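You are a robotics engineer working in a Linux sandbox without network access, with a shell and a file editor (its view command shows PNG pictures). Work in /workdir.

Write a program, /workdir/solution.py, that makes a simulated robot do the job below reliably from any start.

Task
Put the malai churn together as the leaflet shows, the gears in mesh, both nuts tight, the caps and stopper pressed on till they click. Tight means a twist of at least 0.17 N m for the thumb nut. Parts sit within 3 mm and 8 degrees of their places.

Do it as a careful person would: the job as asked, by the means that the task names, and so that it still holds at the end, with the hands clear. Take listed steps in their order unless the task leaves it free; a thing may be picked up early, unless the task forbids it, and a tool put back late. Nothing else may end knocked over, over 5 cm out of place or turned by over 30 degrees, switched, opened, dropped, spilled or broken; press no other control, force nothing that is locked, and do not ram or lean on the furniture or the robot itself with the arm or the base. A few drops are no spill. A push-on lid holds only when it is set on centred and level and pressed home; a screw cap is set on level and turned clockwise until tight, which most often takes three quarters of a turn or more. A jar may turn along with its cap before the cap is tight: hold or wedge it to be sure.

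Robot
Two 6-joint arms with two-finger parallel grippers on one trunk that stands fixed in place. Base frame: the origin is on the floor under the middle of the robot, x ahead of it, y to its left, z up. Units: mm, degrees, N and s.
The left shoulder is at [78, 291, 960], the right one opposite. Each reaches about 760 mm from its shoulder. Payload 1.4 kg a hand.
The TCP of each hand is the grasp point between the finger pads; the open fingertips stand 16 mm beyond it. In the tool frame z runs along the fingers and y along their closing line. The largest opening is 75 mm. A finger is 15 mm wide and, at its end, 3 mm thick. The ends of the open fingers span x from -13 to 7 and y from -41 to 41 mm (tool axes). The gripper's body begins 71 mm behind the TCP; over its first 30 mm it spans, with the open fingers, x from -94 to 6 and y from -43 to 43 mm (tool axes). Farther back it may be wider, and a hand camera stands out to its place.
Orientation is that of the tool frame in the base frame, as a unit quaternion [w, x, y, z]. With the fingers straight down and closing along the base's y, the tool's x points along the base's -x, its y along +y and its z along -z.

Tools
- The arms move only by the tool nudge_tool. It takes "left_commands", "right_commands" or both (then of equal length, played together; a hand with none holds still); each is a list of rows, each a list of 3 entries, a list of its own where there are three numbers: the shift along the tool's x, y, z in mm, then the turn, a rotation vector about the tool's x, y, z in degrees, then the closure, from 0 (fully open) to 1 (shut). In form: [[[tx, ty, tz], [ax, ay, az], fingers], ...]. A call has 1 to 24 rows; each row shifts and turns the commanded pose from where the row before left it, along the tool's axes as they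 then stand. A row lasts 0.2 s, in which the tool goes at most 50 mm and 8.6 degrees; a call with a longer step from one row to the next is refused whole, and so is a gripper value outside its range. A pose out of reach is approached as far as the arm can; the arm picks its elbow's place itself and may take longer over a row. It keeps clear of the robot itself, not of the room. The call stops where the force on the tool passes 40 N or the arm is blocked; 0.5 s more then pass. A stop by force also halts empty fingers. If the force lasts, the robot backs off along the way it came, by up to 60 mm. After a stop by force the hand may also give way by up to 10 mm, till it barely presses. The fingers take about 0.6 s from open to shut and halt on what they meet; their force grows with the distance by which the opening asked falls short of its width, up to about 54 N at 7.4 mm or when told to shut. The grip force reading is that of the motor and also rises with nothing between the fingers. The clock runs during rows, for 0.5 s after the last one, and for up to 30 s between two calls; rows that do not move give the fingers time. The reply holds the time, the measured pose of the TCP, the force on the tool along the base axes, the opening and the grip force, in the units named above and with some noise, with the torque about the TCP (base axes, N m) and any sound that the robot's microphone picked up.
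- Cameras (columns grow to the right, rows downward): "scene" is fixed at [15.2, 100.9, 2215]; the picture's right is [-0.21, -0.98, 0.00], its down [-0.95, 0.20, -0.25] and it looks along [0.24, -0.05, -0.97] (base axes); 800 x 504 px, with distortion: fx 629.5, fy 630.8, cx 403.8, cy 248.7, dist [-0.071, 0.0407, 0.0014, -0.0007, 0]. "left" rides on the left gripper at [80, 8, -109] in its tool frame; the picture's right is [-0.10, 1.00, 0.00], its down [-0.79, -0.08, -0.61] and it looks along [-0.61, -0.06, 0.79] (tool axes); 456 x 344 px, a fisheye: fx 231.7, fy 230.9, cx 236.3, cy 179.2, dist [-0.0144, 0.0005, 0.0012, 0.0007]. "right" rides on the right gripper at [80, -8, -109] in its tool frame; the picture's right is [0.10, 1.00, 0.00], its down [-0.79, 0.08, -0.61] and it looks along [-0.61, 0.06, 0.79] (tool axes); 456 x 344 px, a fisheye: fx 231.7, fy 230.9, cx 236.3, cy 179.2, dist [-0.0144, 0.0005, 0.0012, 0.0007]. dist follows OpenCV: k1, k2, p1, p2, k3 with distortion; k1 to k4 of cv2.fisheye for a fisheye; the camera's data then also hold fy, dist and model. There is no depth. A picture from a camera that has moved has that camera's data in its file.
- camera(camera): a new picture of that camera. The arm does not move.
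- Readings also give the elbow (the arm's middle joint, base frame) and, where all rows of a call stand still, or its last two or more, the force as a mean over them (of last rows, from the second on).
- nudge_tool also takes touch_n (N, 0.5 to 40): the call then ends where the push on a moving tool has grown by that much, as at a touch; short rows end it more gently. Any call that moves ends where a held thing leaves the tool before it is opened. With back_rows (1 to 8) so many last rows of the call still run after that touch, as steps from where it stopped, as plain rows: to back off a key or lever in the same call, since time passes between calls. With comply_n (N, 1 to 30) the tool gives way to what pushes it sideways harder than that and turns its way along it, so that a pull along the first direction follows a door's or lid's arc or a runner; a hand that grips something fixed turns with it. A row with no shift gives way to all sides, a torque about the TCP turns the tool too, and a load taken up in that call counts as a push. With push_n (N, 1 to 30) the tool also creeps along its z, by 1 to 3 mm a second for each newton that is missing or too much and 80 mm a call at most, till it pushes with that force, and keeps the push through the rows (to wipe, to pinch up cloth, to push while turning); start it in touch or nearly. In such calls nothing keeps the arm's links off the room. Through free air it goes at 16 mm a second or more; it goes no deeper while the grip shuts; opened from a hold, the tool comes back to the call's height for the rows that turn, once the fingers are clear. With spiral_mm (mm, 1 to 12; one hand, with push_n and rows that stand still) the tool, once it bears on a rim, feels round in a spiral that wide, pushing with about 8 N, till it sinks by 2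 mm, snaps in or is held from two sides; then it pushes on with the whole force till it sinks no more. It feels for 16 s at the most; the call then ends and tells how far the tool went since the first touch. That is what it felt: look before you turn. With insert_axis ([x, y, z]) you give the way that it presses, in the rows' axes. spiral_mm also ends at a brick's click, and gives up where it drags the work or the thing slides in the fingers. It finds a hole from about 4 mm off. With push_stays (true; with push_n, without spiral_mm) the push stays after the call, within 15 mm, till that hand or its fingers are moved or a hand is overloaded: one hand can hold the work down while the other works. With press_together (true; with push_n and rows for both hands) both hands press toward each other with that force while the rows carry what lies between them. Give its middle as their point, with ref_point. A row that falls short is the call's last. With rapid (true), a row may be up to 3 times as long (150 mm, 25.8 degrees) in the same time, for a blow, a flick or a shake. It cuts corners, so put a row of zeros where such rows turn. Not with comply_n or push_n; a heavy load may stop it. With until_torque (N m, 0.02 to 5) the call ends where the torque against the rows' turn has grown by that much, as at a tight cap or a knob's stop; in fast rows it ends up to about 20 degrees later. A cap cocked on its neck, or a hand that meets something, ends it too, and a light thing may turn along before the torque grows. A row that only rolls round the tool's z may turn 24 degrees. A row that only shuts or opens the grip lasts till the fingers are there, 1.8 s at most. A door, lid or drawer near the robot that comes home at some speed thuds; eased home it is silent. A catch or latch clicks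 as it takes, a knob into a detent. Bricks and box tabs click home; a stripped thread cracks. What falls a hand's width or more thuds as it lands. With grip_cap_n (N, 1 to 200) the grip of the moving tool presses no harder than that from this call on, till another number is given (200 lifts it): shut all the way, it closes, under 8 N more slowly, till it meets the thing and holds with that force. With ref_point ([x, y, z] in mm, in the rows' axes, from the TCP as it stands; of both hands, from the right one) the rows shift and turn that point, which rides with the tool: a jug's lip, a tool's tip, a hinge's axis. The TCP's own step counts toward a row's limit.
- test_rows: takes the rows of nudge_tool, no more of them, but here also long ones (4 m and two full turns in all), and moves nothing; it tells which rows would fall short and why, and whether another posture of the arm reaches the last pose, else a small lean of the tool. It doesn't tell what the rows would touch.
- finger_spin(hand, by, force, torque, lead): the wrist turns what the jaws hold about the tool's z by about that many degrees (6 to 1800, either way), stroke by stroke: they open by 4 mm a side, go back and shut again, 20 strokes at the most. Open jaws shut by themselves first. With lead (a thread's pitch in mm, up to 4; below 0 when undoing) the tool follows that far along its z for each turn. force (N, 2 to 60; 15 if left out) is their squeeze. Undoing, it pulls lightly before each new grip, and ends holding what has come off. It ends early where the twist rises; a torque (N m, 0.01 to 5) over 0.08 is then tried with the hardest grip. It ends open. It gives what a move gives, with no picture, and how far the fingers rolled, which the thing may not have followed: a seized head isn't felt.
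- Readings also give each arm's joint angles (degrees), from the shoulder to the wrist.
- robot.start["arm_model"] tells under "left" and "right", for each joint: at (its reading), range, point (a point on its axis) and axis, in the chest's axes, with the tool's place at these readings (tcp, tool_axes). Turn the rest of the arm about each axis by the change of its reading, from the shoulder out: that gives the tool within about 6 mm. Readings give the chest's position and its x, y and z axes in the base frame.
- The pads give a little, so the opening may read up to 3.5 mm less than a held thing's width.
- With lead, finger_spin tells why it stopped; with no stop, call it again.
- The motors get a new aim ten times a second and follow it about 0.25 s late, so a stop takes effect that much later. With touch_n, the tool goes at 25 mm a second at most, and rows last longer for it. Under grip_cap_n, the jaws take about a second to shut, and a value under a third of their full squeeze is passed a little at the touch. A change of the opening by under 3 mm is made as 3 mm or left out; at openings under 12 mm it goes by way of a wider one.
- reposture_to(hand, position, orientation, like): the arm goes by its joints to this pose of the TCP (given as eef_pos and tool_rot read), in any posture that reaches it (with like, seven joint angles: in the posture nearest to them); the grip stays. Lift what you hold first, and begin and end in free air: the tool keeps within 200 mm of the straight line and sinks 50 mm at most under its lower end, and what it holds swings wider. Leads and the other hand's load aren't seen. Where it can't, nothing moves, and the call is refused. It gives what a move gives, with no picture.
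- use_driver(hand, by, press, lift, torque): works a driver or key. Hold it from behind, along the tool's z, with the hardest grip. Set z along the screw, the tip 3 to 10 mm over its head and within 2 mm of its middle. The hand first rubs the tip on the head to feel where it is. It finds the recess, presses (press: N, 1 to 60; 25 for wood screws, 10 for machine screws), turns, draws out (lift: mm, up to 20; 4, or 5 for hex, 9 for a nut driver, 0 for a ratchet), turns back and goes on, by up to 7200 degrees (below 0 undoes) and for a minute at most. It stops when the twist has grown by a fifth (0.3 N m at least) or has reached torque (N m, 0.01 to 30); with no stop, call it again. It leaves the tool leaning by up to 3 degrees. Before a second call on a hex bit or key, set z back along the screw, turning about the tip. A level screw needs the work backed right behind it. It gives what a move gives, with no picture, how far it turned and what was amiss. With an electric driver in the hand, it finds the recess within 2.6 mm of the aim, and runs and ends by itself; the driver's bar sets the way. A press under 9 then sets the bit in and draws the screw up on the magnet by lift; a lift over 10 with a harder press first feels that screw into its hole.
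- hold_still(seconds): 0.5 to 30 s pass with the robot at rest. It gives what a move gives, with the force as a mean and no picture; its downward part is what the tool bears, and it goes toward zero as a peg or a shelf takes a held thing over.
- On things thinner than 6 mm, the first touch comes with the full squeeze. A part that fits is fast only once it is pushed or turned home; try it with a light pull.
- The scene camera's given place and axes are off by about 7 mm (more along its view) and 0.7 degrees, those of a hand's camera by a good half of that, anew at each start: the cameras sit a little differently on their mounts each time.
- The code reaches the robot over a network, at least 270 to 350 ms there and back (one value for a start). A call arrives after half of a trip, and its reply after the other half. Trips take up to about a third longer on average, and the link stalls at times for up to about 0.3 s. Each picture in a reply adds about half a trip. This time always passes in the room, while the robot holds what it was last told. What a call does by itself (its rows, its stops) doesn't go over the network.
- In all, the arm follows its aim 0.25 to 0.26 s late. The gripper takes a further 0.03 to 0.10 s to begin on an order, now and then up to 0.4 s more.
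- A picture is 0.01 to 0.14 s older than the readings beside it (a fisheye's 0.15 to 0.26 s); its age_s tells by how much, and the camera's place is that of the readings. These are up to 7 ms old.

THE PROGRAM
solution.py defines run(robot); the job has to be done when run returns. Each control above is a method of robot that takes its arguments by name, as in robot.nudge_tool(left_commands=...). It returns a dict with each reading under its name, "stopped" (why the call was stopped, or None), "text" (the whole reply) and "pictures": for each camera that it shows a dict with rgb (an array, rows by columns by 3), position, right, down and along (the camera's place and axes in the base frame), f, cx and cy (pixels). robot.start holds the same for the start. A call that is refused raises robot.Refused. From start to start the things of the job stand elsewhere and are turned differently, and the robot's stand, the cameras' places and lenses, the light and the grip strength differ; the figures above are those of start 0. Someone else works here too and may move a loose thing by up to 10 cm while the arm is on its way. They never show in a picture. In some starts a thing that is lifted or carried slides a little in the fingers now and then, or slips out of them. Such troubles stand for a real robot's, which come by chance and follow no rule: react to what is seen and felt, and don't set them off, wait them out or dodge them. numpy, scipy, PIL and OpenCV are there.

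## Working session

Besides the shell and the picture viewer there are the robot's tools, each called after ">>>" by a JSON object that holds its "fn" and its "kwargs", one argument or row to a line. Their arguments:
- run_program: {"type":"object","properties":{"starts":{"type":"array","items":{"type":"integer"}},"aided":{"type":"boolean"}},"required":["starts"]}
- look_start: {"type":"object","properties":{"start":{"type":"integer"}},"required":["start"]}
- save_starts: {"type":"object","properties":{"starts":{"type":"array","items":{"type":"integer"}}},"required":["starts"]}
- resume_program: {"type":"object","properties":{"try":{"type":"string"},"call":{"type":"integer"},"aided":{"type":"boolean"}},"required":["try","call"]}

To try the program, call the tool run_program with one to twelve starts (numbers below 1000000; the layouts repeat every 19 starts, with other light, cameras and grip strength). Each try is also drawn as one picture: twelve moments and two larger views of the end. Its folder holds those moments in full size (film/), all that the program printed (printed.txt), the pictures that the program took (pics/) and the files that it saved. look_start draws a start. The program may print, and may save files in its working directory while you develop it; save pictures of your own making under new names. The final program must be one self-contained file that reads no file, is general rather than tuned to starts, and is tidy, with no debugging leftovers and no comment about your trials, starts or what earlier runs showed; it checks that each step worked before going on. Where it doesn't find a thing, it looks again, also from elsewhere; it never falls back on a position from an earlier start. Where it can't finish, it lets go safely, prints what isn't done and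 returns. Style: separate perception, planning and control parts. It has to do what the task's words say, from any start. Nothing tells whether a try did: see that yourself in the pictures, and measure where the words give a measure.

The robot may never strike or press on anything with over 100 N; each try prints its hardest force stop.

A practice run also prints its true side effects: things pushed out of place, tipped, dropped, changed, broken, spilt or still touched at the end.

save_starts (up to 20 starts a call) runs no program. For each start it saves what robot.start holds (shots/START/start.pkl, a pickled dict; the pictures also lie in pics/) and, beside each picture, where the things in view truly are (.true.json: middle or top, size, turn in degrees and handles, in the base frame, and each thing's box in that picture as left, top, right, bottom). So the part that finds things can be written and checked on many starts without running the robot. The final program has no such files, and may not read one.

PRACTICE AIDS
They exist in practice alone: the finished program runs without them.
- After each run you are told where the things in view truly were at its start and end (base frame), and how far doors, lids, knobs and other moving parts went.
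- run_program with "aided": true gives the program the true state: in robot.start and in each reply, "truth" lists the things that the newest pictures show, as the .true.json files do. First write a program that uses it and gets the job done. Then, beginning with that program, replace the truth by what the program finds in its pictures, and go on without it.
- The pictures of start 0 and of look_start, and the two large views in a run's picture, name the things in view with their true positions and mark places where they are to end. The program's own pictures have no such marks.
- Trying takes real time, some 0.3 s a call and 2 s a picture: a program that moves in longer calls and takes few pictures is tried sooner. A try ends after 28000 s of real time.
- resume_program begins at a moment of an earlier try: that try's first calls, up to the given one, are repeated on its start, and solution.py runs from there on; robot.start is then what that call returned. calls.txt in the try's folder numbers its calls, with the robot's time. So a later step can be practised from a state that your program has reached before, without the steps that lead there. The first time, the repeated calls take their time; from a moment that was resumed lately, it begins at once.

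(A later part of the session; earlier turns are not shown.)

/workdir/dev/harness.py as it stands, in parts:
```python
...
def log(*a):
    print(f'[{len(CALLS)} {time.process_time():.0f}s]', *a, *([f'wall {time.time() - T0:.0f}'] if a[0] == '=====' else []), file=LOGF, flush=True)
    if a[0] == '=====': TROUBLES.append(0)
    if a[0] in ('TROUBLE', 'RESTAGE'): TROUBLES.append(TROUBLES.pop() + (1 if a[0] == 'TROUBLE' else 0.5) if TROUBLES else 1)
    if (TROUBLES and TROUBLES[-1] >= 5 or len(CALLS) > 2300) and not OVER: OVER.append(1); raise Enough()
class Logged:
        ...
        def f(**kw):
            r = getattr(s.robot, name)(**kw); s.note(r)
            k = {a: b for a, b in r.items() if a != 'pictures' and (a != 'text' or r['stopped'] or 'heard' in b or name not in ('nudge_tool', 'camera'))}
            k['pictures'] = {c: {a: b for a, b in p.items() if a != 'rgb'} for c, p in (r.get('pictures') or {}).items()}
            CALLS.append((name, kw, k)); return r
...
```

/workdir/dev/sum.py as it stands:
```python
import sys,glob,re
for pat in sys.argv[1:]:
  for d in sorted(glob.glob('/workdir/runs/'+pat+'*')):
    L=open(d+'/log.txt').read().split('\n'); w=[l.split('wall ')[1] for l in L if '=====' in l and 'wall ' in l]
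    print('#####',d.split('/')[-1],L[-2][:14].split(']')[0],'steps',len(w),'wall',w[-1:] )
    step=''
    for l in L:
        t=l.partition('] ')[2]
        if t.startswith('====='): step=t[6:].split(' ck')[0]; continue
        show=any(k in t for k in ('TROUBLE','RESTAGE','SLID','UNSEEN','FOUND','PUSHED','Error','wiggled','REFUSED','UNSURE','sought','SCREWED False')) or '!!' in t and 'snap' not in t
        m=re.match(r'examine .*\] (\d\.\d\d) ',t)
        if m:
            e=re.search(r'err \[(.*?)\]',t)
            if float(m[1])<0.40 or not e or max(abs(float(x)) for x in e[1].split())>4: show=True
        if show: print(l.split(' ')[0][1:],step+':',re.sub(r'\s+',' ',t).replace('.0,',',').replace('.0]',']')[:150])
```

>>> {"fn": "run_program", "kwargs": {
  "starts": [55,56,57,58,59,60,61,62,63,64,65,66]
}}

```text
start 55: the program ran to its end; ended at 2063 s after 1076 calls; force stops 0; side effects: none; picture: runs/035_start55/film.png
truly, at the start (base frame, mm): churn pot middle [251.0, 104.0, 792.0], turned -125.0 degrees; churn spindle middle [243.0, 377.0, 810.0], turned -80.0 degrees; churn paddle middle [188.0, 441.0, 759.0], turned 28.0 degrees; churn paddle middle [233.0, 560.0, 759.0], turned 126.0 degrees; paddle spacer middle [323.0, 348.0, 754.0], turned -94.0 degrees; churn lid middle [388.0, 530.0, 769.0], turned -166.0 degrees; brass bush middle [298.0, -166.0, 757.0], turned 61.0 degrees; small gear middle [331.0, -107.0, 759.0], turned -142.0 degrees; thrust ring middle [245.0, -77.0, 752.0], turned -72.0 degrees; crank gear middle [411.0, -132.0, 771.0], turned -139.0 degrees; axle cap middle [418.0, -215.0, 757.0], turned -91.0 degrees; spindle cap middle [167.0, -162.0, 747.0], turned -100.0 degrees; filler stopper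 middle [305.0, -216.0, 758.0], turned -95.0 degrees; thumb nut middle [257.0, -145.0, 757.0], turned -107.0 degrees; thumb nut middle [456.0, -250.0, 757.0], turned 39.0 degrees; gear board middle [340.0, -153.0, 745.0], turned -95.0 degrees
truly, at the end (base frame, mm): churn pot middle [392.0, 46.0, 792.0], turned -63.0 degrees; churn spindle middle [392.0, 45.0, 806.0], turned -122.0 degrees; churn lid middle [392.0, 45.0, 844.0], turned 117.0 degrees; brass bush middle [392.0, 44.0, 832.0], turned 47.0 degrees; small gear middle [392.0, 45.0, 848.0], turned -64.0 degrees; thrust ring middle [354.0, 25.0, 838.0], turned -121.0 degrees; crank gear middle [353.0, 24.0, 861.0], turned 118.0 degrees; axle cap middle [353.0, 25.0, 861.0], turned -66.0 degrees; spindle cap middle [392.0, 45.0, 865.0], turned -82.0 degrees; filler stopper middle [424.0, 61.0, 833.0], turned -114.0 degrees; thumb nut middle [426.0, -19.0, 838.0], turned -46.0 degrees; thumb nut middle [359.0, 111.0, 838.0], turned 60.0 degrees; paddle board middle [320.0, 461.0, 754.0], turned -80.0 degrees; gear board middle [340.0, -153.0, 745.0], turned -95.0 degrees
While fitting the nut: the nut is not where it was
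The churn is put together.

start 56: the program ran to its end; ended at 2264 s after 1224 calls; force stops 0; side effects: none; picture: runs/035_start56/film.png
truly, at the start (base frame, mm): churn pot middle [329.0, -29.0, 792.0], turned -48.0 degrees; churn spindle middle [267.0, 169.0, 810.0], turned -89.0 degrees; churn paddle middle [355.0, 346.0, 759.0], turned -16.0 degrees; churn paddle middle [193.0, 159.0, 751.0], turned 113.0 degrees; paddle spacer middle [523.0, 152.0, 744.0], turned 177.0 degrees; churn lid middle [412.0, 201.0, 769.0], turned 98.0 degrees; brass bush middle [271.0, -226.0, 757.0], turned -85.0 degrees; small gear middle [508.0, -236.0, 759.0], turned -118.0 degrees; thrust ring middle [234.0, -285.0, 751.0], turned 97.0 degrees; crank gear middle [506.0, -338.0, 771.0], turned 62.0 degrees; axle cap middle [422.0, -260.0, 757.0], turned 158.0 degrees; spindle cap middle [246.0, -343.0, 757.0], turned -171.0 degrees; filler stopper middle [297.0, -395.0, 758.0], turned 134.0 degrees; thumb nut middle [335.0, -341.0, 757.0], turned 176.0 degrees; thumb nut middle [286.0, -349.0, 757.0], turned 78.0 degrees; gear board middle [378.0, -298.0, 745.0], turned -85.0 degrees
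truly, at the end (base frame, mm): churn pot middle [325.0, -30.0, 792.0], turned -53.0 degrees; churn lid middle [325.0, -30.0, 844.0], turned 127.0 degrees; small gear middle [325.0, -30.0, 848.0], turned -55.0 degrees; crank gear middle [289.0, -57.0, 861.0], turned 127.0 degrees; axle cap middle [290.0, -57.0, 861.0], turned -163.0 degrees; spindle cap middle [325.0, -30.0, 865.0], turned -64.0 degrees; filler stopper middle [353.0, -8.0, 833.0], turned -175.0 degrees; thumb nut middle [370.0, -88.0, 838.0], turned -143.0 degrees; thumb nut middle [281.0, 28.0, 838.0], turned 132.0 degrees; gear board middle [379.0, -297.0, 745.0], turned -85.0 degrees; paddle board middle [355.0, 241.0, 754.0], turned -89.0 degrees
While fitting the ring: the ring is not where it was
While fitting the ring: the ring is not where it was
The churn is put together.

start 57: the program ran to its end; ended at 2351 s after 1215 calls; force stops 0; side effects: none; picture: runs/035_start57/film.png
truly, at the start (base frame, mm): churn pot middle [466.0, 73.0, 792.0], turned 178.0 degrees; churn spindle middle [370.0, 305.0, 810.0], turned -98.0 degrees; churn paddle middle [317.0, 383.0, 751.0], turned -140.0 degrees; churn paddle middle [323.0, 510.0, 751.0], turned -102.0 degrees; paddle spacer middle [464.0, 241.0, 754.0], turned 150.0 degrees; churn lid middle [554.0, 442.0, 769.0], turned 140.0 degrees; brass bush middle [470.0, -218.0, 757.0], turned -141.0 degrees; small gear middle [319.0, -231.0, 755.0], turned 2.0 degrees; thrust ring middle [517.0, -281.0, 752.0], turned -73.0 degrees; crank gear middle [481.0, -139.0, 771.0], turned -35.0 degrees; axle cap middle [412.0, -178.0, 757.0], turned 89.0 degrees; spindle cap middle [311.0, -189.0, 747.0], turned 47.0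 degrees; filler stopper middle [580.0, -266.0, 758.0], turned -159.0 degrees; thumb nut middle [396.0, -268.0, 757.0], turned -164.0 degrees; thumb nut middle [604.0, -131.0, 757.0], turned -16.0 degrees; paddle board middle [470.0, 361.0, 754.0], turned -98.0 degrees
truly, at the end (base frame, mm): churn pot middle [358.0, 3.0, 792.0], turned 128.0 degrees; churn lid middle [358.0, 2.0, 844.0], turned 128.0 degrees; small gear middle [358.0, 3.0, 848.0], turned -56.0 degrees; crank gear middle [323.0, -25.0, 861.0], turned 127.0 degrees; axle cap middle [323.0, -25.0, 861.0], turned 124.0 degrees; spindle cap middle [358.0, 3.0, 865.0], turned 83.0 degrees; filler stopper middle [386.0, 24.0, 833.0], turned -121.0 degrees; thumb nut middle [403.0, -55.0, 838.0], turned -132.0 degrees; thumb nut middle [314.0, 60.0, 838.0], turned 13.0 degrees; paddle board middle [470.0, 361.0, 754.0], turned -98.0 degrees; gear board middle [467.0, -210.0, 745.0], turned -90.0 degrees
While fitting the ring: the ring does not go into its place
While fitting the ring: the right arm fell short: out of reach
The churn is put together.

start 58: the program ran to its end; ended at 2298 s after 1188 calls; force stops 0; side effects: none; picture: runs/035_start58/film.png
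truly, at the start (base frame, mm): churn pot middle [385.0, -15.0, 792.0], turned -114.0 degrees; churn spindle middle [328.0, 204.0, 810.0], turned -91.0 degrees; churn paddle middle [342.0, 365.0, 759.0], turned 68.0 degrees; churn paddle middle [259.0, 358.0, 749.0], turned 94.0 degrees; paddle spacer middle [354.0, 239.0, 754.0], turned 47.0 degrees; churn lid middle [574.0, 319.0, 767.0], turned -79.0 degrees; brass bush middle [392.0, -272.0, 757.0], turned -78.0 degrees; small gear middle [314.0, -392.0, 759.0], turned 93.0 degrees; thrust ring middle [271.0, -330.0, 748.0], turned -165.0 degrees; crank gear middle [487.0, -255.0, 771.0], turned -90.0 degrees; axle cap middle [582.0, -226.0, 747.0], turned 60.0 degrees; spindle cap middle [474.0, -311.0, 757.0], turned 70.0 degrees; filler stopper middle [409.0, -332.0, 758.0], turned -175.0 degrees; thumb nut middle [528.0, -388.0, 757.0], turned 57.0 degrees; thumb nut middle [329.0, -334.0, 757.0], turned 76.0 degrees; gear board middle [417.0, -310.0, 745.0], turned -90.0 degrees
truly, at the end (base frame, mm): churn pot middle [301.0, -13.0, 792.0], turned -65.0 degrees; churn lid middle [301.0, -14.0, 844.0], turned -65.0 degrees; brass bush middle [302.0, -13.0, 832.0], turned -57.0 degrees; small gear middle [302.0, -13.0, 848.0], turned -71.0 degrees; crank gear middle [341.0, 5.0, 861.0], turned -65.0 degrees; axle cap middle [341.0, 5.0, 861.0], turned -50.0 degrees; spindle cap middle [302.0, -13.0, 865.0], turned 126.0 degrees; filler stopper middle [269.0, -29.0, 833.0], turned -148.0 degrees; thumb nut middle [332.0, -79.0, 838.0], turned 25.0 degrees; thumb nut middle [271.0, 53.0, 838.0], turned 117.0 degrees; gear board middle [417.0, -310.0, 745.0], turned -90.0 degrees; paddle board middle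 [419.0, 273.0, 754.0], turned -91.0 degrees
The churn is put together.

start 59: the program ran to its end; ended at 2170 s after 1107 calls; force stops 0; side effects: none; picture: runs/035_start59/film.png
truly, at the start (base frame, mm): churn pot middle [310.0, 119.0, 792.0], turned 151.0 degrees; churn spindle middle [279.0, 287.0, 810.0], turned -86.0 degrees; churn paddle middle [216.0, 385.0, 758.0], turned -13.0 degrees; churn paddle middle [427.0, 275.0, 759.0], turned 173.0 degrees; paddle spacer middle [220.0, 444.0, 754.0], turned 66.0 degrees; churn lid middle [513.0, 422.0, 767.0], turned 58.0 degrees; brass bush middle [344.0, -254.0, 757.0], turned -35.0 degrees; small gear middle [216.0, -140.0, 754.0], turned 50.0 degrees; crank gear middle [412.0, -156.0, 771.0], turned 45.0 degrees; axle cap middle [316.0, -147.0, 757.0], turned 103.0 degrees; spindle cap middle [531.0, -262.0, 747.0], turned 85.0 degrees; filler stopper middle [271.0, -270.0, 758.0], turned 66.0 degrees; thumb nut middle [502.0, -225.0, 757.0], turned -2.0 degrees; thumb nut middle [459.0, -293.0, 757.0], turned 103.0 degrees; gear board middle [367.0, -210.0, 745.0], turned -90.0 degrees; paddle board middle [364.0, 363.0, 754.0], turned -86.0 degrees
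truly, at the end (base frame, mm): churn pot middle [321.0, 1.0, 792.0], turned 148.0 degrees; churn lid middle [321.0, 0.0, 844.0], turned -32.0 degrees; brass bush middle [321.0, 0.0, 832.0], turned 15.0 degrees; small gear middle [321.0, 1.0, 848.0], turned 145.0 degrees; crank gear middle [344.0, 37.0, 861.0], turned -32.0 degrees; axle cap middle [344.0, 37.0, 861.0], turned 131.0 degrees; spindle cap middle [321.0, 1.0, 865.0], turned -82.0 degrees; filler stopper middle [302.0, -31.0, 833.0], turned 94.0 degrees; thumb nut middle [383.0, -38.0, 838.0], turned 10.0 degrees; thumb nut middle [259.0, 40.0, 838.0], turned 147.0 degrees; paddle board middle [364.0, 363.0, 754.0], turned -86.0 degrees; gear board middle [367.0, -210.0, 745.0], turned -90.0 degrees
The churn is put together.

start 60: the program ran to its end; ended at 1984 s after 1052 calls; force stops 0; side effects: none; picture: runs/035_start60/film.png
truly, at the start (base frame, mm): churn pot middle [486.0, 119.0, 792.0], turned -28.0 degrees; churn spindle middle [373.0, 361.0, 810.0], turned -92.0 degrees; churn paddle middle [300.0, 459.0, 751.0], turned 80.0 degrees; churn paddle middle [438.0, 575.0, 751.0], turned -141.0 degrees; paddle spacer middle [334.0, 276.0, 744.0], turned 168.0 degrees; churn lid middle [553.0, 343.0, 769.0], turned -171.0 degrees; brass bush middle [469.0, -152.0, 757.0], turned -10.0 degrees; small gear middle [421.0, -65.0, 759.0], turned 61.0 degrees; thrust ring middle [423.0, -177.0, 752.0], turned 71.0 degrees; crank gear middle [317.0, -130.0, 769.0], turned 94.0 degrees; axle cap middle [600.0, -102.0, 757.0], turned -104.0 degrees; spindle cap middle [387.0, -182.0, 757.0], turned 5.0 degrees; filler stopper middle [391.0, -241.0, 758.0], turned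 149.0 degrees; thumb nut middle [389.0, -140.0, 757.0], turned -27.0 degrees; thumb nut middle [601.0, -250.0, 757.0], turned -41.0 degrees; gear board middle [467.0, -160.0, 745.0], turned -90.0 degrees
truly, at the end (base frame, mm): churn pot middle [336.0, 54.0, 792.0], turned -41.0 degrees; churn spindle middle [336.0, 54.0, 806.0], turned -106.0 degrees; churn lid middle [336.0, 53.0, 844.0], turned 139.0 degrees; brass bush middle [336.0, 54.0, 832.0], turned 7.0 degrees; small gear middle [336.0, 54.0, 848.0], turned 133.0 degrees; thrust ring middle [307.0, 20.0, 838.0], turned 87.0 degrees; crank gear middle [306.0, 20.0, 861.0], turned 140.0 degrees; axle cap middle [307.0, 20.0, 861.0], turned -78.0 degrees; spindle cap middle [336.0, 54.0, 865.0], turned 31.0 degrees; filler stopper middle [360.0, 80.0, 833.0], turned -178.0 degrees; thumb nut middle [281.0, 102.0, 838.0], turned -8.0 degrees; thumb nut middle [391.0, 6.0, 838.0], turned -35.0 degrees; paddle board middle [465.0, 428.0, 754.0], turned -92.0 degrees; gear board middle [467.0, -160.0, 745.0], turned -90.0 degrees
The churn is put together.

start 61: the program ran to its end; ended at 1842 s after 951 calls; force stops 0; side effects: none; picture: runs/035_start61/film.png
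truly, at the start (base frame, mm): churn pot middle [396.0, 43.0, 792.0], turned -43.0 degrees; churn spindle middle [337.0, 266.0, 810.0], turned -90.0 degrees; churn paddle middle [262.0, 431.0, 751.0], turned 116.0 degrees; churn paddle middle [347.0, 431.0, 759.0], turned 88.0 degrees; paddle spacer middle [422.0, 455.0, 754.0], turned 98.0 degrees; churn lid middle [494.0, 337.0, 769.0], turned -90.0 degrees; brass bush middle [405.0, -334.0, 757.0], turned 164.0 degrees; small gear middle [410.0, -198.0, 759.0], turned 94.0 degrees; thrust ring middle [474.0, -279.0, 752.0], turned 29.0 degrees; crank gear middle [549.0, -227.0, 771.0], turned -113.0 degrees; axle cap middle [263.0, -317.0, 747.0], turned -82.0 degrees; spindle cap middle [382.0, -257.0, 757.0], turned -89.0 degrees; filler stopper middle [322.0, -334.0, 758.0], turned -152.0 degrees; thumb nut middle [313.0, -215.0, 757.0], turned 119.0 degrees; thumb nut middle [419.0, -291.0, 757.0], turned -160.0 degrees; gear board middle [422.0, -244.0, 745.0], turned -89.0 degrees
truly, at the end (base frame, mm): churn pot middle [314.0, 3.0, 792.0], turned -44.0 degrees; churn spindle middle [314.0, 3.0, 806.0], turned -104.0 degrees; churn lid middle [314.0, 2.0, 844.0], turned 135.0 degrees; brass bush middle [314.0, 3.0, 832.0], turned -159.0 degrees; small gear middle [314.0, 3.0, 848.0], turned 136.0 degrees; thrust ring middle [283.0, -29.0, 838.0], turned 68.0 degrees; crank gear middle [283.0, -29.0, 861.0], turned 136.0 degrees; axle cap middle [283.0, -29.0, 861.0], turned -2.0 degrees; spindle cap middle [314.0, 3.0, 865.0], turned -46.0 degrees; filler stopper middle [339.0, 28.0, 833.0], turned -93.0 degrees; thumb nut middle [366.0, -48.0, 838.0], turned 127.0 degrees; thumb nut middle [262.0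, 54.0, 838.0], turned -113.0 degrees; paddle board middle [426.0, 337.0, 754.0], turned -90.0 degrees; gear board middle [422.0, -244.0, 745.0], turned -89.0 degrees
The churn is put together.

start 62: the program ran to its end; ended at 2015 s after 1069 calls; force stops 0; side effects: none; picture: runs/035_start62/film.png
truly, at the start (base frame, mm): churn pot middle [430.0, 27.0, 792.0], turned 164.0 degrees; churn spindle middle [346.0, 256.0, 810.0], turned -88.0 degrees; churn paddle middle [320.0, 395.0, 759.0], turned 85.0 degrees; churn paddle middle [547.0, 405.0, 759.0], turned -143.0 degrees; paddle spacer middle [259.0, 240.0, 744.0], turned -162.0 degrees; churn lid middle [528.0, 243.0, 769.0], turned 92.0 degrees; brass bush middle [257.0, -195.0, 751.0], turned -84.0 degrees; small gear middle [258.0, -293.0, 755.0], turned 67.0 degrees; thrust ring middle [436.0, -252.0, 752.0], turned -113.0 degrees; crank gear middle [467.0, -204.0, 771.0], turned 168.0 degrees; axle cap middle [365.0, -222.0, 757.0], turned -72.0 degrees; spindle cap middle [308.0, -215.0, 757.0], turned -140.0 degrees; filler stopper middle [312.0, -317.0, 758.0], turned -13.0 degrees; thumb nut middle [445.0, -333.0, 757.0], turned -75.0 degrees; thumb nut middle [559.0, -315.0, 752.0], turned -91.0 degrees; gear board middle [408.0, -243.0, 745.0], turned -92.0 degrees
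truly, at the end (base frame, mm): churn pot middle [316.0, -3.0, 792.0], turned 138.0 degrees; churn spindle middle [316.0, -3.0, 806.0], turned -103.0 degrees; churn lid middle [316.0, -4.0, 844.0], turned -42.0 degrees; brass bush middle [317.0, -4.0, 832.0], turned -83.0 degrees; small gear middle [317.0, -3.0, 848.0], turned -43.0 degrees; thrust ring middle [345.0, 29.0, 838.0], turned -96.0 degrees; crank gear middle [346.0, 29.0, 861.0], turned -41.0 degrees; axle cap middle [345.0, 29.0, 861.0], turned -40.0 degrees; spindle cap middle [316.0, -3.0, 865.0], turned -122.0 degrees; filler stopper middle [292.0, -31.0, 833.0], turned 38.0 degrees; thumb nut middle [261.0, 45.0, 838.0], turned -25.0 degrees; thumb nut middle [371.0, -51.0, 838.0], turned 18.0 degrees; gear board middle [408.0, -244.0, 745.0], turned -92.0 degrees; paddle board middle [434.0, 329.0, 754.0], turned -88.0 degrees
The churn is put together.

start 63: the program ran to its end; ended at 2025 s after 1048 calls; force stops 0; side effects: none; picture: runs/035_start63/film.png
truly, at the start (base frame, mm): churn pot middle [398.0, 57.0, 792.0], turned -7.0 degrees; churn spindle middle [323.0, 270.0, 810.0], turned -98.0 degrees; churn paddle middle [293.0, 472.0, 758.0], turned -11.0 degrees; churn paddle middle [278.0, 393.0, 749.0], turned -103.0 degrees; paddle spacer middle [248.0, 247.0, 744.0], turned 96.0 degrees; churn lid middle [454.0, 418.0, 769.0], turned 163.0 degrees; brass bush middle [264.0, -157.0, 757.0], turned 60.0 degrees; small gear middle [397.0, -185.0, 759.0], turned -24.0 degrees; thrust ring middle [372.0, -182.0, 752.0], turned 98.0 degrees; crank gear middle [467.0, -177.0, 771.0], turned 89.0 degrees; axle cap middle [352.0, -245.0, 757.0], turned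 -28.0 degrees; spindle cap middle [353.0, -285.0, 757.0], turned -77.0 degrees; filler stopper middle [260.0, -297.0, 751.0], turned -29.0 degrees; thumb nut middle [469.0, -296.0, 757.0], turned 40.0 degrees; thumb nut middle [321.0, -188.0, 757.0], turned 174.0 degrees; gear board middle [406.0, -211.0, 745.0], turned -86.0 degrees
truly, at the end (base frame, mm): churn pot middle [313.0, 5.0, 792.0], turned -34.0 degrees; churn spindle middle [313.0, 4.0, 806.0], turned -97.0 degrees; churn paddle middle [313.0, 4.0, 805.0], turned 23.0 degrees; churn lid middle [313.0, 4.0, 844.0], turned 146.0 degrees; brass bush middle [313.0, 4.0, 832.0], turned 77.0 degrees; small gear middle [313.0, 4.0, 848.0], turned -37.0 degrees; thrust ring middle [288.0, -32.0, 838.0], turned 142.0 degrees; crank gear middle [287.0, -32.0, 861.0], turned 145.0 degrees; axle cap middle [288.0, -32.0, 861.0], turned 18.0 degrees; spindle cap middle [313.0, 4.0, 865.0], turned -30.0 degrees; filler stopper middle [333.0, 34.0, 833.0], turned 106.0 degrees; thumb nut middle [374.0, -37.0, 838.0], turned 64.0 degrees; thumb nut middle [253.0, 46.0, 838.0], turned -170.0 degrees; paddle board middle [423.0, 326.0, 754.0], turned -98.0 degrees; gear board middle [406.0, -211.0, 745.0], turned -86.0 degrees
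While fitting the paddle: the paddle is not where it was
The churn is put together.

start 64: the program ran to its end; ended at 1834 s after 952 calls; force stops 0; side effects: none; picture: runs/035_start64/film.png
truly, at the start (base frame, mm): churn pot middle [456.0, -51.0, 792.0], turned 19.0 degrees; churn spindle middle [305.0, 169.0, 810.0], turned -92.0 degrees; churn paddle middle [280.0, 241.0, 759.0], turned -26.0 degrees; churn paddle middle [456.0, 123.0, 759.0], turned -166.0 degrees; paddle spacer middle [361.0, 198.0, 754.0], turned 69.0 degrees; churn lid middle [543.0, 294.0, 768.0], turned -21.0 degrees; brass bush middle [343.0, -412.0, 757.0], turned -159.0 degrees; small gear middle [264.0, -391.0, 749.0], turned 28.0 degrees; thrust ring middle [407.0, -424.0, 752.0], turned 144.0 degrees; crank gear middle [341.0, -274.0, 771.0], turned -171.0 degrees; axle cap middle [444.0, -344.0, 757.0], turned 15.0 degrees; spindle cap middle [374.0, -364.0, 757.0], turned 121.0 degrees; filler stopper middle [437.0, -287.0, 758.0], turned 91.0 degrees; thumb nut middle [543.0, -269.0, 757.0], turned 95.0 degrees; thumb nut middle [508.0, -316.0, 757.0], turned -77.0 degrees; gear board middle [441.0, -339.0, 745.0], turned -92.0 degrees
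truly, at the end (base frame, mm): churn pot middle [312.0, -1.0, 792.0], turned -34.0 degrees; churn spindle middle [313.0, -1.0, 806.0], turned -95.0 degrees; churn lid middle [312.0, -1.0, 844.0], turned -33.0 degrees; brass bush middle [312.0, -1.0, 832.0], turned -103.0 degrees; small gear middle [312.0, -2.0, 848.0], turned 145.0 degrees; crank gear middle [336.0, 35.0, 861.0], turned -33.0 degrees; axle cap middle [336.0, 35.0, 861.0], turned 69.0 degrees; spindle cap middle [312.0, -2.0, 865.0], turned -168.0 degrees; filler stopper middle [292.0, -31.0, 833.0], turned 145.0 degrees; thumb nut middle [373.0, -41.0, 838.0], turned 74.0 degrees; thumb nut middle [252.0, 39.0, 838.0], turned -10.0 degrees; paddle board middle [397.0, 236.0, 754.0], turned -92.0 degrees; gear board middle [441.0, -339.0, 745.0], turned -92.0 degrees
The churn is put together.

start 65: the program ran to its end; ended at 1984 s after 1024 calls; force stops 0; side effects: none; picture: runs/035_start65/film.png
truly, at the start (base frame, mm): churn pot middle [393.0, 57.0, 792.0], turned 23.0 degrees; churn spindle middle [315.0, 278.0, 810.0], turned -102.0 degrees; churn paddle middle [282.0, 313.0, 759.0], turned 77.0 degrees; churn paddle middle [386.0, 376.0, 759.0], turned -102.0 degrees; paddle spacer middle [620.0, 115.0, 744.0], turned 124.0 degrees; churn lid middle [529.0, 327.0, 769.0], turned -171.0 degrees; brass bush middle [261.0, -318.0, 751.0], turned 88.0 degrees; small gear middle [357.0, -302.0, 759.0], turned -98.0 degrees; thrust ring middle [363.0, -180.0, 752.0], turned 161.0 degrees; crank gear middle [457.0, -244.0, 771.0], turned -161.0 degrees; axle cap middle [386.0, -355.0, 757.0], turned 141.0 degrees; spindle cap middle [523.0, -206.0, 757.0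], turned 92.0 degrees; filler stopper middle [561.0, -304.0, 752.0], turned 60.0 degrees; thumb nut middle [275.0, -244.0, 757.0], turned 162.0 degrees; thumb nut middle [534.0, -243.0, 757.0], turned -180.0 degrees; paddle board middle [418.0, 329.0, 754.0], turned -102.0 degrees
truly, at the end (base frame, mm): churn pot middle [309.0, 3.0, 792.0], turned -53.0 degrees; churn spindle middle [310.0, 4.0, 806.0], turned -114.0 degrees; churn paddle middle [309.0, 3.0, 805.0], turned 5.0 degrees; churn lid middle [309.0, 4.0, 844.0], turned 127.0 degrees; brass bush middle [310.0, 4.0, 832.0], turned 49.0 degrees; small gear middle [310.0, 4.0, 848.0], turned -53.0 degrees; thrust ring middle [274.0, -23.0, 838.0], turned -176.0 degrees; crank gear middle [274.0, -23.0, 861.0], turned 129.0 degrees; axle cap middle [274.0, -23.0, 861.0], turned -155.0 degrees; spindle cap middle [310.0, 4.0, 865.0], turned 88.0 degrees; filler stopper middle [338.0, 25.0, 833.0], turned 129.0 degrees; thumb nut middle [265.0, 62.0, 838.0], turned -172.0 degrees; thumb nut middle [354.0, -55.0, 838.0], turned 141.0 degrees; gear board middle [410.0, -271.0, 745.0], turned -88.0 degrees; paddle board middle [418.0, 329.0, 754.0], turned -102.0 degrees
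While fitting the bush: the right arm fell short: stopped in row 4 (right hand): the held thing left the tool; the commanded pose is now the measured one
The churn is put together.

start 66: the program ran to its end; ended at 2004 s after 999 calls; force stops 0; side effects: none; picture: runs/035_start66/film.png
truly, at the start (base frame, mm): churn pot middle [431.0, 4.0, 792.0], turned 35.0 degrees; churn spindle middle [391.0, 237.0, 810.0], turned -87.0 degrees; churn paddle middle [331.0, 175.0, 749.0], turned 108.0 degrees; churn paddle middle [447.0, 223.0, 759.0], turned 121.0 degrees; paddle spacer middle [308.0, 386.0, 744.0], turned 20.0 degrees; churn lid middle [621.0, 363.0, 768.0], turned 132.0 degrees; brass bush middle [570.0, -274.0, 757.0], turned -39.0 degrees; small gear middle [473.0, -194.0, 759.0], turned -69.0 degrees; thrust ring middle [435.0, -354.0, 752.0], turned 169.0 degrees; crank gear middle [590.0, -173.0, 771.0], turned 147.0 degrees; axle cap middle [313.0, -164.0, 749.0], turned 92.0 degrees; spindle cap middle [312.0, -222.0, 747.0], turned -50.0 degrees; filler stopper middle [420.0, -244.0, 758.0], turned -102.0 degrees; thumb nut middle [359.0, -350.0, 757.0], turned 0.0 degrees; thumb nut middle [437.0, -306.0, 757.0], turned -142.0 degrees; gear board middle [467.0, -260.0, 745.0], turned -90.0 degrees
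truly, at the end (base frame, mm): churn pot middle [355.0, 7.0, 792.0], turned -49.0 degrees; churn lid middle [354.0, 7.0, 844.0], turned 131.0 degrees; brass bush middle [354.0, 6.0, 832.0], turned -2.0 degrees; small gear middle [353.0, 6.0, 848.0], turned -120.0 degrees; crank gear middle [321.0, -22.0, 861.0], turned 130.0 degrees; axle cap middle [329.0, 98.0, 747.0], turned 143.0 degrees; spindle cap middle [353.0, 5.0, 865.0], turned 5.0 degrees; filler stopper middle [381.0, 30.0, 833.0], turned -78.0 degrees; thumb nut middle [402.0, -48.0, 838.0], turned 26.0 degrees; thumb nut middle [307.0, 62.0, 838.0], turned -108.0 degrees; paddle board middle [476.0, 312.0, 754.0], turned -87.0 degrees; gear board middle [467.0, -260.0, 745.0], turned -90.0 degrees
While fitting the axle cap: the axle cap is not where it was
While fitting the axle cap: the axle cap is not where it was
While fitting the axle cap: the axle cap is not where it was
While fitting the axle cap: the axle cap is not where it was
While fitting the axle cap: the axle cap is not where it was
Not fitted: axle cap
ENOUGH 999
```

```bash
cd /workdir; cp -r src tmp/src_035; python3 dev/sum.py 035 | grep -v "pot sought" | grep -i "start\|TROUBLE\|UNSEEN\|SLID\|UNSURE\|EXCEPTION\|!!\|dragging" | cut -c1-150
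```

```text
##### 035_start55 [1075 368s steps 14 wall ['3324']
659 nut: TROUBLE the nut is not where it was ck_659 rss 283
950 spindle cap: RESTAGE by dragging spindle cap 0.5652789553347765 [16. 0. 0.] lean 51
986 spindle cap: RESTAGE by dragging spindle cap 0.924298817736228 [8. 0. 0.] lean 39
##### 035_start56 [1223 118s steps 14 wall ['3534']
430 ring: TROUBLE the ring is not where it was ck_430 rss 292
462 ring: TROUBLE the ring is not where it was ck_462 rss 303
492 ring: RESTAGE by dragging ring 1.1635834909646579 [-13.86 8. 0. ] lean 15
##### 035_start57 [1214 84s steps 14 wall ['3522']
372 paddle:  SLID 0.23 0.51 [ 1.07 -0.42 -0.33 -1.74 -2.58 -1.65]
440 ring:  SLID 0.18 0.34 [ 0.24 -0.05 7.22 0.43 -0.65 -0.01]
506 ring: TROUBLE the ring does not go into its place ck_506 rss 303
509 ring: TROUBLE the right arm fell short: out of reach ck_509 rss 303
##### 035_start58 [1187 84s steps 14 wall ['3186']
469 ring:  SLID 0.26 0.50 [-0.01 -0.11 3.92 -1.97 -2.57 -0.06]
499 ring:  SLID 0.18 0.44 [ 0.05 1.2 -5.06 3.92 0.94 0.23]
##### 035_start59 [1106 79s steps 14 wall ['3276']
256 spacer: PLACED spacer UNSURE 
##### 035_start60 [1051 67s steps 14 wall ['3017']
##### 035_start61 [950 58s steps 14 wall ['2938']
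341 lid:  SLID 0.25 0.64 [-1.58 0.76 -1.95 0.79 3.76 0.77]
522 nut:  POT UNSEEN 0.18
532 nut:  POT UNSEEN 0.19
541 nut:  POT UNSEEN 0.18
551 nut:  POT UNSEEN 0.18
561 nut:  POT UNSEEN 0.17
572 nut:  POT UNSEEN 0.16
581 nut:  POT UNSEEN 0.17
592 nut:  POT UNSEEN 0.16
602 nut:  POT UNSEEN 0.16
616 nut:  POT UNSEEN 0.20
628 nut:  POT UNSEEN 0.18
##### 035_start62 [1068 73s steps 14 wall ['3054']
219 paddle: PLACED paddle UNSURE 
549 nut:  POT UNSEEN 0.22
559 nut:  POT UNSEEN 0.24
570 nut:  POT UNSEEN 0.24
582 nut:  POT UNSEEN 0.22
591 nut:  POT UNSEEN 0.25
600 nut:  POT UNSEEN 0.21
610 nut:  POT UNSEEN 0.19
622 nut:  POT UNSEEN 0.21
631 nut:  POT UNSEEN 0.19
644 nut:  POT UNSEEN 0.19
655 nut:  POT UNSEEN 0.17
667 nut:  POT UNSEEN 0.20
##### 035_start63 [1047 73s steps 14 wall ['3139']
283 paddle: TROUBLE the paddle is not where it was ck_283 rss 286
##### 035_start64 [951 61s steps 14 wall ['2873']
248 spacer: PLACED spacer UNSURE 
##### 035_start65 [1023 69s steps 14 wall ['3008']
281 spacer: PLACED spacer UNSURE 
426 bush:  !! stopped in row 4 (right hand): the held thing left the tool; the commanded pose is now the measured one None
427 bush: TROUBLE the right arm fell short: stopped in row 4 (right hand): the held thing left the tool; the commanded pose is now the measured one ck
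500 stopper:  SLID 0.07 0.38 [ 1.19 1.4 8.03 4.9 -4.79 -0.03]
##### 035_start66 [998 71s steps 14 wall ['2759']
250 spacer: PLACED spacer UNSURE 
923 axle cap: TROUBLE the axle cap is not where it was ck_923 rss 283
942 axle cap: TROUBLE the axle cap is not where it was ck_942 rss 313
960 axle cap: TROUBLE the axle cap is not where it was ck_960 rss 317
979 axle cap: TROUBLE the axle cap is not where it was ck_979 rss 326
998 axle cap: TROUBLE the axle cap is not where it was ck_998 rss 334
```

```bash
cd /workdir; grep -n "axle cap" runs/035_start66/log.txt | cut -c1-200 | head -50; awk '/===== axle cap/{f=1} f' runs/035_start66/log.txt | cut -c1-190 | head -70
```

```text
20:[127 24s] examine axle cap [ 314.7 -168.5] ('0.36', 'axle cap', 'tilt 89', False, '') [130, 132, 132]
728:[877 58s] ===== axle cap ck_877 rss 283 wall 2759
729:[883 60s] RESTAGE axle cap tilt 89 -> 20 score 2.1 [329.55  92.53 743.09] cost 2.0 [0.0]
732:[891 60s] confirm axle cap borne 0.64 alike 0.59 [ 0.16 -1.49 -0.09  0.04 -0.52  1.48] 
742:[917 62s] examine axle cap [329.52  90.14] ('0.64', 'axle cap', 'tilt 0', True, '') [277, 216, 218]
744:[923 62s] confirm axle cap borne 0.00 alike 0.28 [ 0.  0. -0.  0.  0.  0.] 
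745:[923 62s] TROUBLE the axle cap is not where it was ck_923 rss 283
746:[938 64s] examine axle cap [325.51  98.39] ('0.52', 'axle cap', 'tilt 0', True, '') [177, 177, 218]
749:[942 65s] confirm axle cap borne 0.00 alike 0.29 [ 0.  0. -0.  0.  0.  0.] 
750:[942 65s] TROUBLE the axle cap is not where it was ck_942 rss 313
751:[957 66s] examine axle cap [324.92  99.15] ('0.52', 'axle cap', 'tilt 0', True, '') [178, 178, 218]
753:[960 67s] confirm axle cap borne 0.00 alike 0.08 [-7. -7.  0.  0.  0.  0.] 
754:[960 67s] TROUBLE the axle cap is not where it was ck_960 rss 317
756:[976 69s] examine axle cap [326.31  99.2 ] ('0.52', 'axle cap', 'tilt 0', True, '') [176, 177, 217]
758:[979 69s] confirm axle cap borne 0.00 alike 0.08 [-7. -7.  0.  0.  0.  0.] 
759:[979 69s] TROUBLE the axle cap is not where it was ck_979 rss 326
761:[995 71s] examine axle cap [325.42  98.47] ('0.50', 'axle cap', 'tilt 0', True, '') [177, 177, 216]
763:[998 71s] confirm axle cap borne 0.00 alike 0.07 [-7. -7.  0.  0.  0.  0.] 
764:[998 71s] TROUBLE the axle cap is not where it was ck_998 rss 334
[877 58s] ===== axle cap ck_877 rss 283 wall 2759
[883 60s] RESTAGE axle cap tilt 89 -> 20 score 2.1 [329.55  92.53 743.09] cost 2.0 [0.0]
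[884 60s]  regained [ 0.02  0.04 -0.13  0.04  0.04  0.07]
[886 60s]  regained [-0.    0.02 -0.    0.03  0.   -0.  ]
[891 60s] confirm axle cap borne 0.64 alike 0.59 [ 0.16 -1.49 -0.09  0.04 -0.52  1.48] 
[892 60s]  at [-0.82  0.2   4.75 -0.02  0.11 -0.21] lean 20 left [  73.   61.   67.   43.  110. -103.]
[894 60s]    trim [ 0.68 -1.32] [-0.38  0.1  -0.02] [ 0.02 -0.06 -0.05] [-0.03 -0.03 -0.02] [1.34 1.79 1.2 ]
[895 60s]    trim [ 0.54 -1.21] [-0.34  0.06 -0.01] [-0.02  0.01  0.03] [-0.02  0.01 -0.01] [1.59 1.79 1.2 ]
[896 60s]    trim [ 0.33 -1.22] [-0.33 -0.01  0.  ] [-0.2   0.04 -0.  ] [-0.01 -0.04  0.03] [1.84 1.79 1.2 ]
[898 60s]  closed [-0.36  1.32 -0.65  0.37  0.09 -0.13] 16.8 18.2
[899 60s]  taken 0.41 [ 0.53 -0.11  0.09  0.07  0.4  -0.18] off grip [ 0.97 -0.12 -0.39 -0.21  0.47 -0.38] 
[904 60s]  held 0.39 [ 0.08  0.12  0.11 -0.   -0.17 -0.  ] 
[906 60s]  put high 0.6 [0.1  1.38 0.67 0.22 0.17 0.66] lean 50 [0.8 1.3 5.2]
[915 61s]  regained [ 0.07  0.08  0.   -0.01  0.01  0.01]
[917 62s] examine axle cap [329.52  90.14] ('0.64', 'axle cap', 'tilt 0', True, '') [277, 216, 218]
[917 62s] MOUNT left score 13.7 lean 0
[923 62s] confirm axle cap borne 0.00 alike 0.28 [ 0.  0. -0.  0.  0.  0.] 
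[923 62s] TROUBLE the axle cap is not where it was ck_923 rss 283
[938 64s] examine axle cap [325.51  98.39] ('0.52', 'axle cap', 'tilt 0', True, '') [177, 177, 218]
[938 65s] MOUNT left score 13.9 lean 0
[939 65s]  regained [-0.04 -0.05 -0.06 -0.01 -0.06 -0.01]
[942 65s] confirm axle cap borne 0.00 alike 0.29 [ 0.  0. -0.  0.  0.  0.] 
[942 65s] TROUBLE the axle cap is not where it was ck_942 rss 313
[957 66s] examine axle cap [324.92  99.15] ('0.52', 'axle cap', 'tilt 0', True, '') [178, 178, 218]
[957 67s] MOUNT left score 15.8 lean 0
[960 67s] confirm axle cap borne 0.00 alike 0.08 [-7. -7.  0.  0.  0.  0.] 
[960 67s] TROUBLE the axle cap is not where it was ck_960 rss 317
[966 67s]  regained [-0.1  -0.03 -0.08  0.13  0.11 -0.01]
[976 69s] examine axle cap [326.31  99.2 ] ('0.52', 'axle cap', 'tilt 0', True, '') [176, 177, 217]
[976 69s] MOUNT left score 16.6 lean 0
[979 69s] confirm axle cap borne 0.00 alike 0.08 [-7. -7.  0.  0.  0.  0.] 
[979 69s] TROUBLE the axle cap is not where it was ck_979 rss 326
[991 70s]  regained [-0.01 -0.05 -0.   -0.    0.01  0.  ]
[995 71s] examine axle cap [325.42  98.47] ('0.50', 'axle cap', 'tilt 0', True, '') [177, 177, 216]
[995 71s] MOUNT left score 18.2 lean 0
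[998 71s] confirm axle cap borne 0.00 alike 0.07 [-7. -7.  0.  0.  0.  0.] 
[998 71s] TROUBLE the axle cap is not where it was ck_998 rss 334
```

```bash
cd /workdir; python3 - <<'EOF'
import pickle, glob, cv2, numpy as np
L=pickle.load(open('runs/035_start66/log.pkl','rb'))
files=sorted((f for f in glob.glob('runs/035_start66/pics/*.png') if not f.split('/')[-1].startswith('000')), key=lambda f:int(f.split('/')[-1].split('_')[0]))
looks=L['looks'] if 'looks' in L else None
print(L.keys(), len(files), len(looks))
idx=[i for i,l in enumerate(looks) if l['by']=='pick' and l['call']>915]
print([(i,looks[i]['call']) for i in idx])
ims=[cv2.imread(files[i]) for i in idx[:4]]
cv2.imwrite('tmp/v66.png', np.vstack([np.hstack(ims[:2]),np.hstack(ims[2:4])]))
EOF
```

```text
dict_keys(['start', 'calls', 'looks', 'notes', 'sends']) 220 220
[(191, 923), (198, 942), (205, 960), (212, 979), (219, 998)]
```

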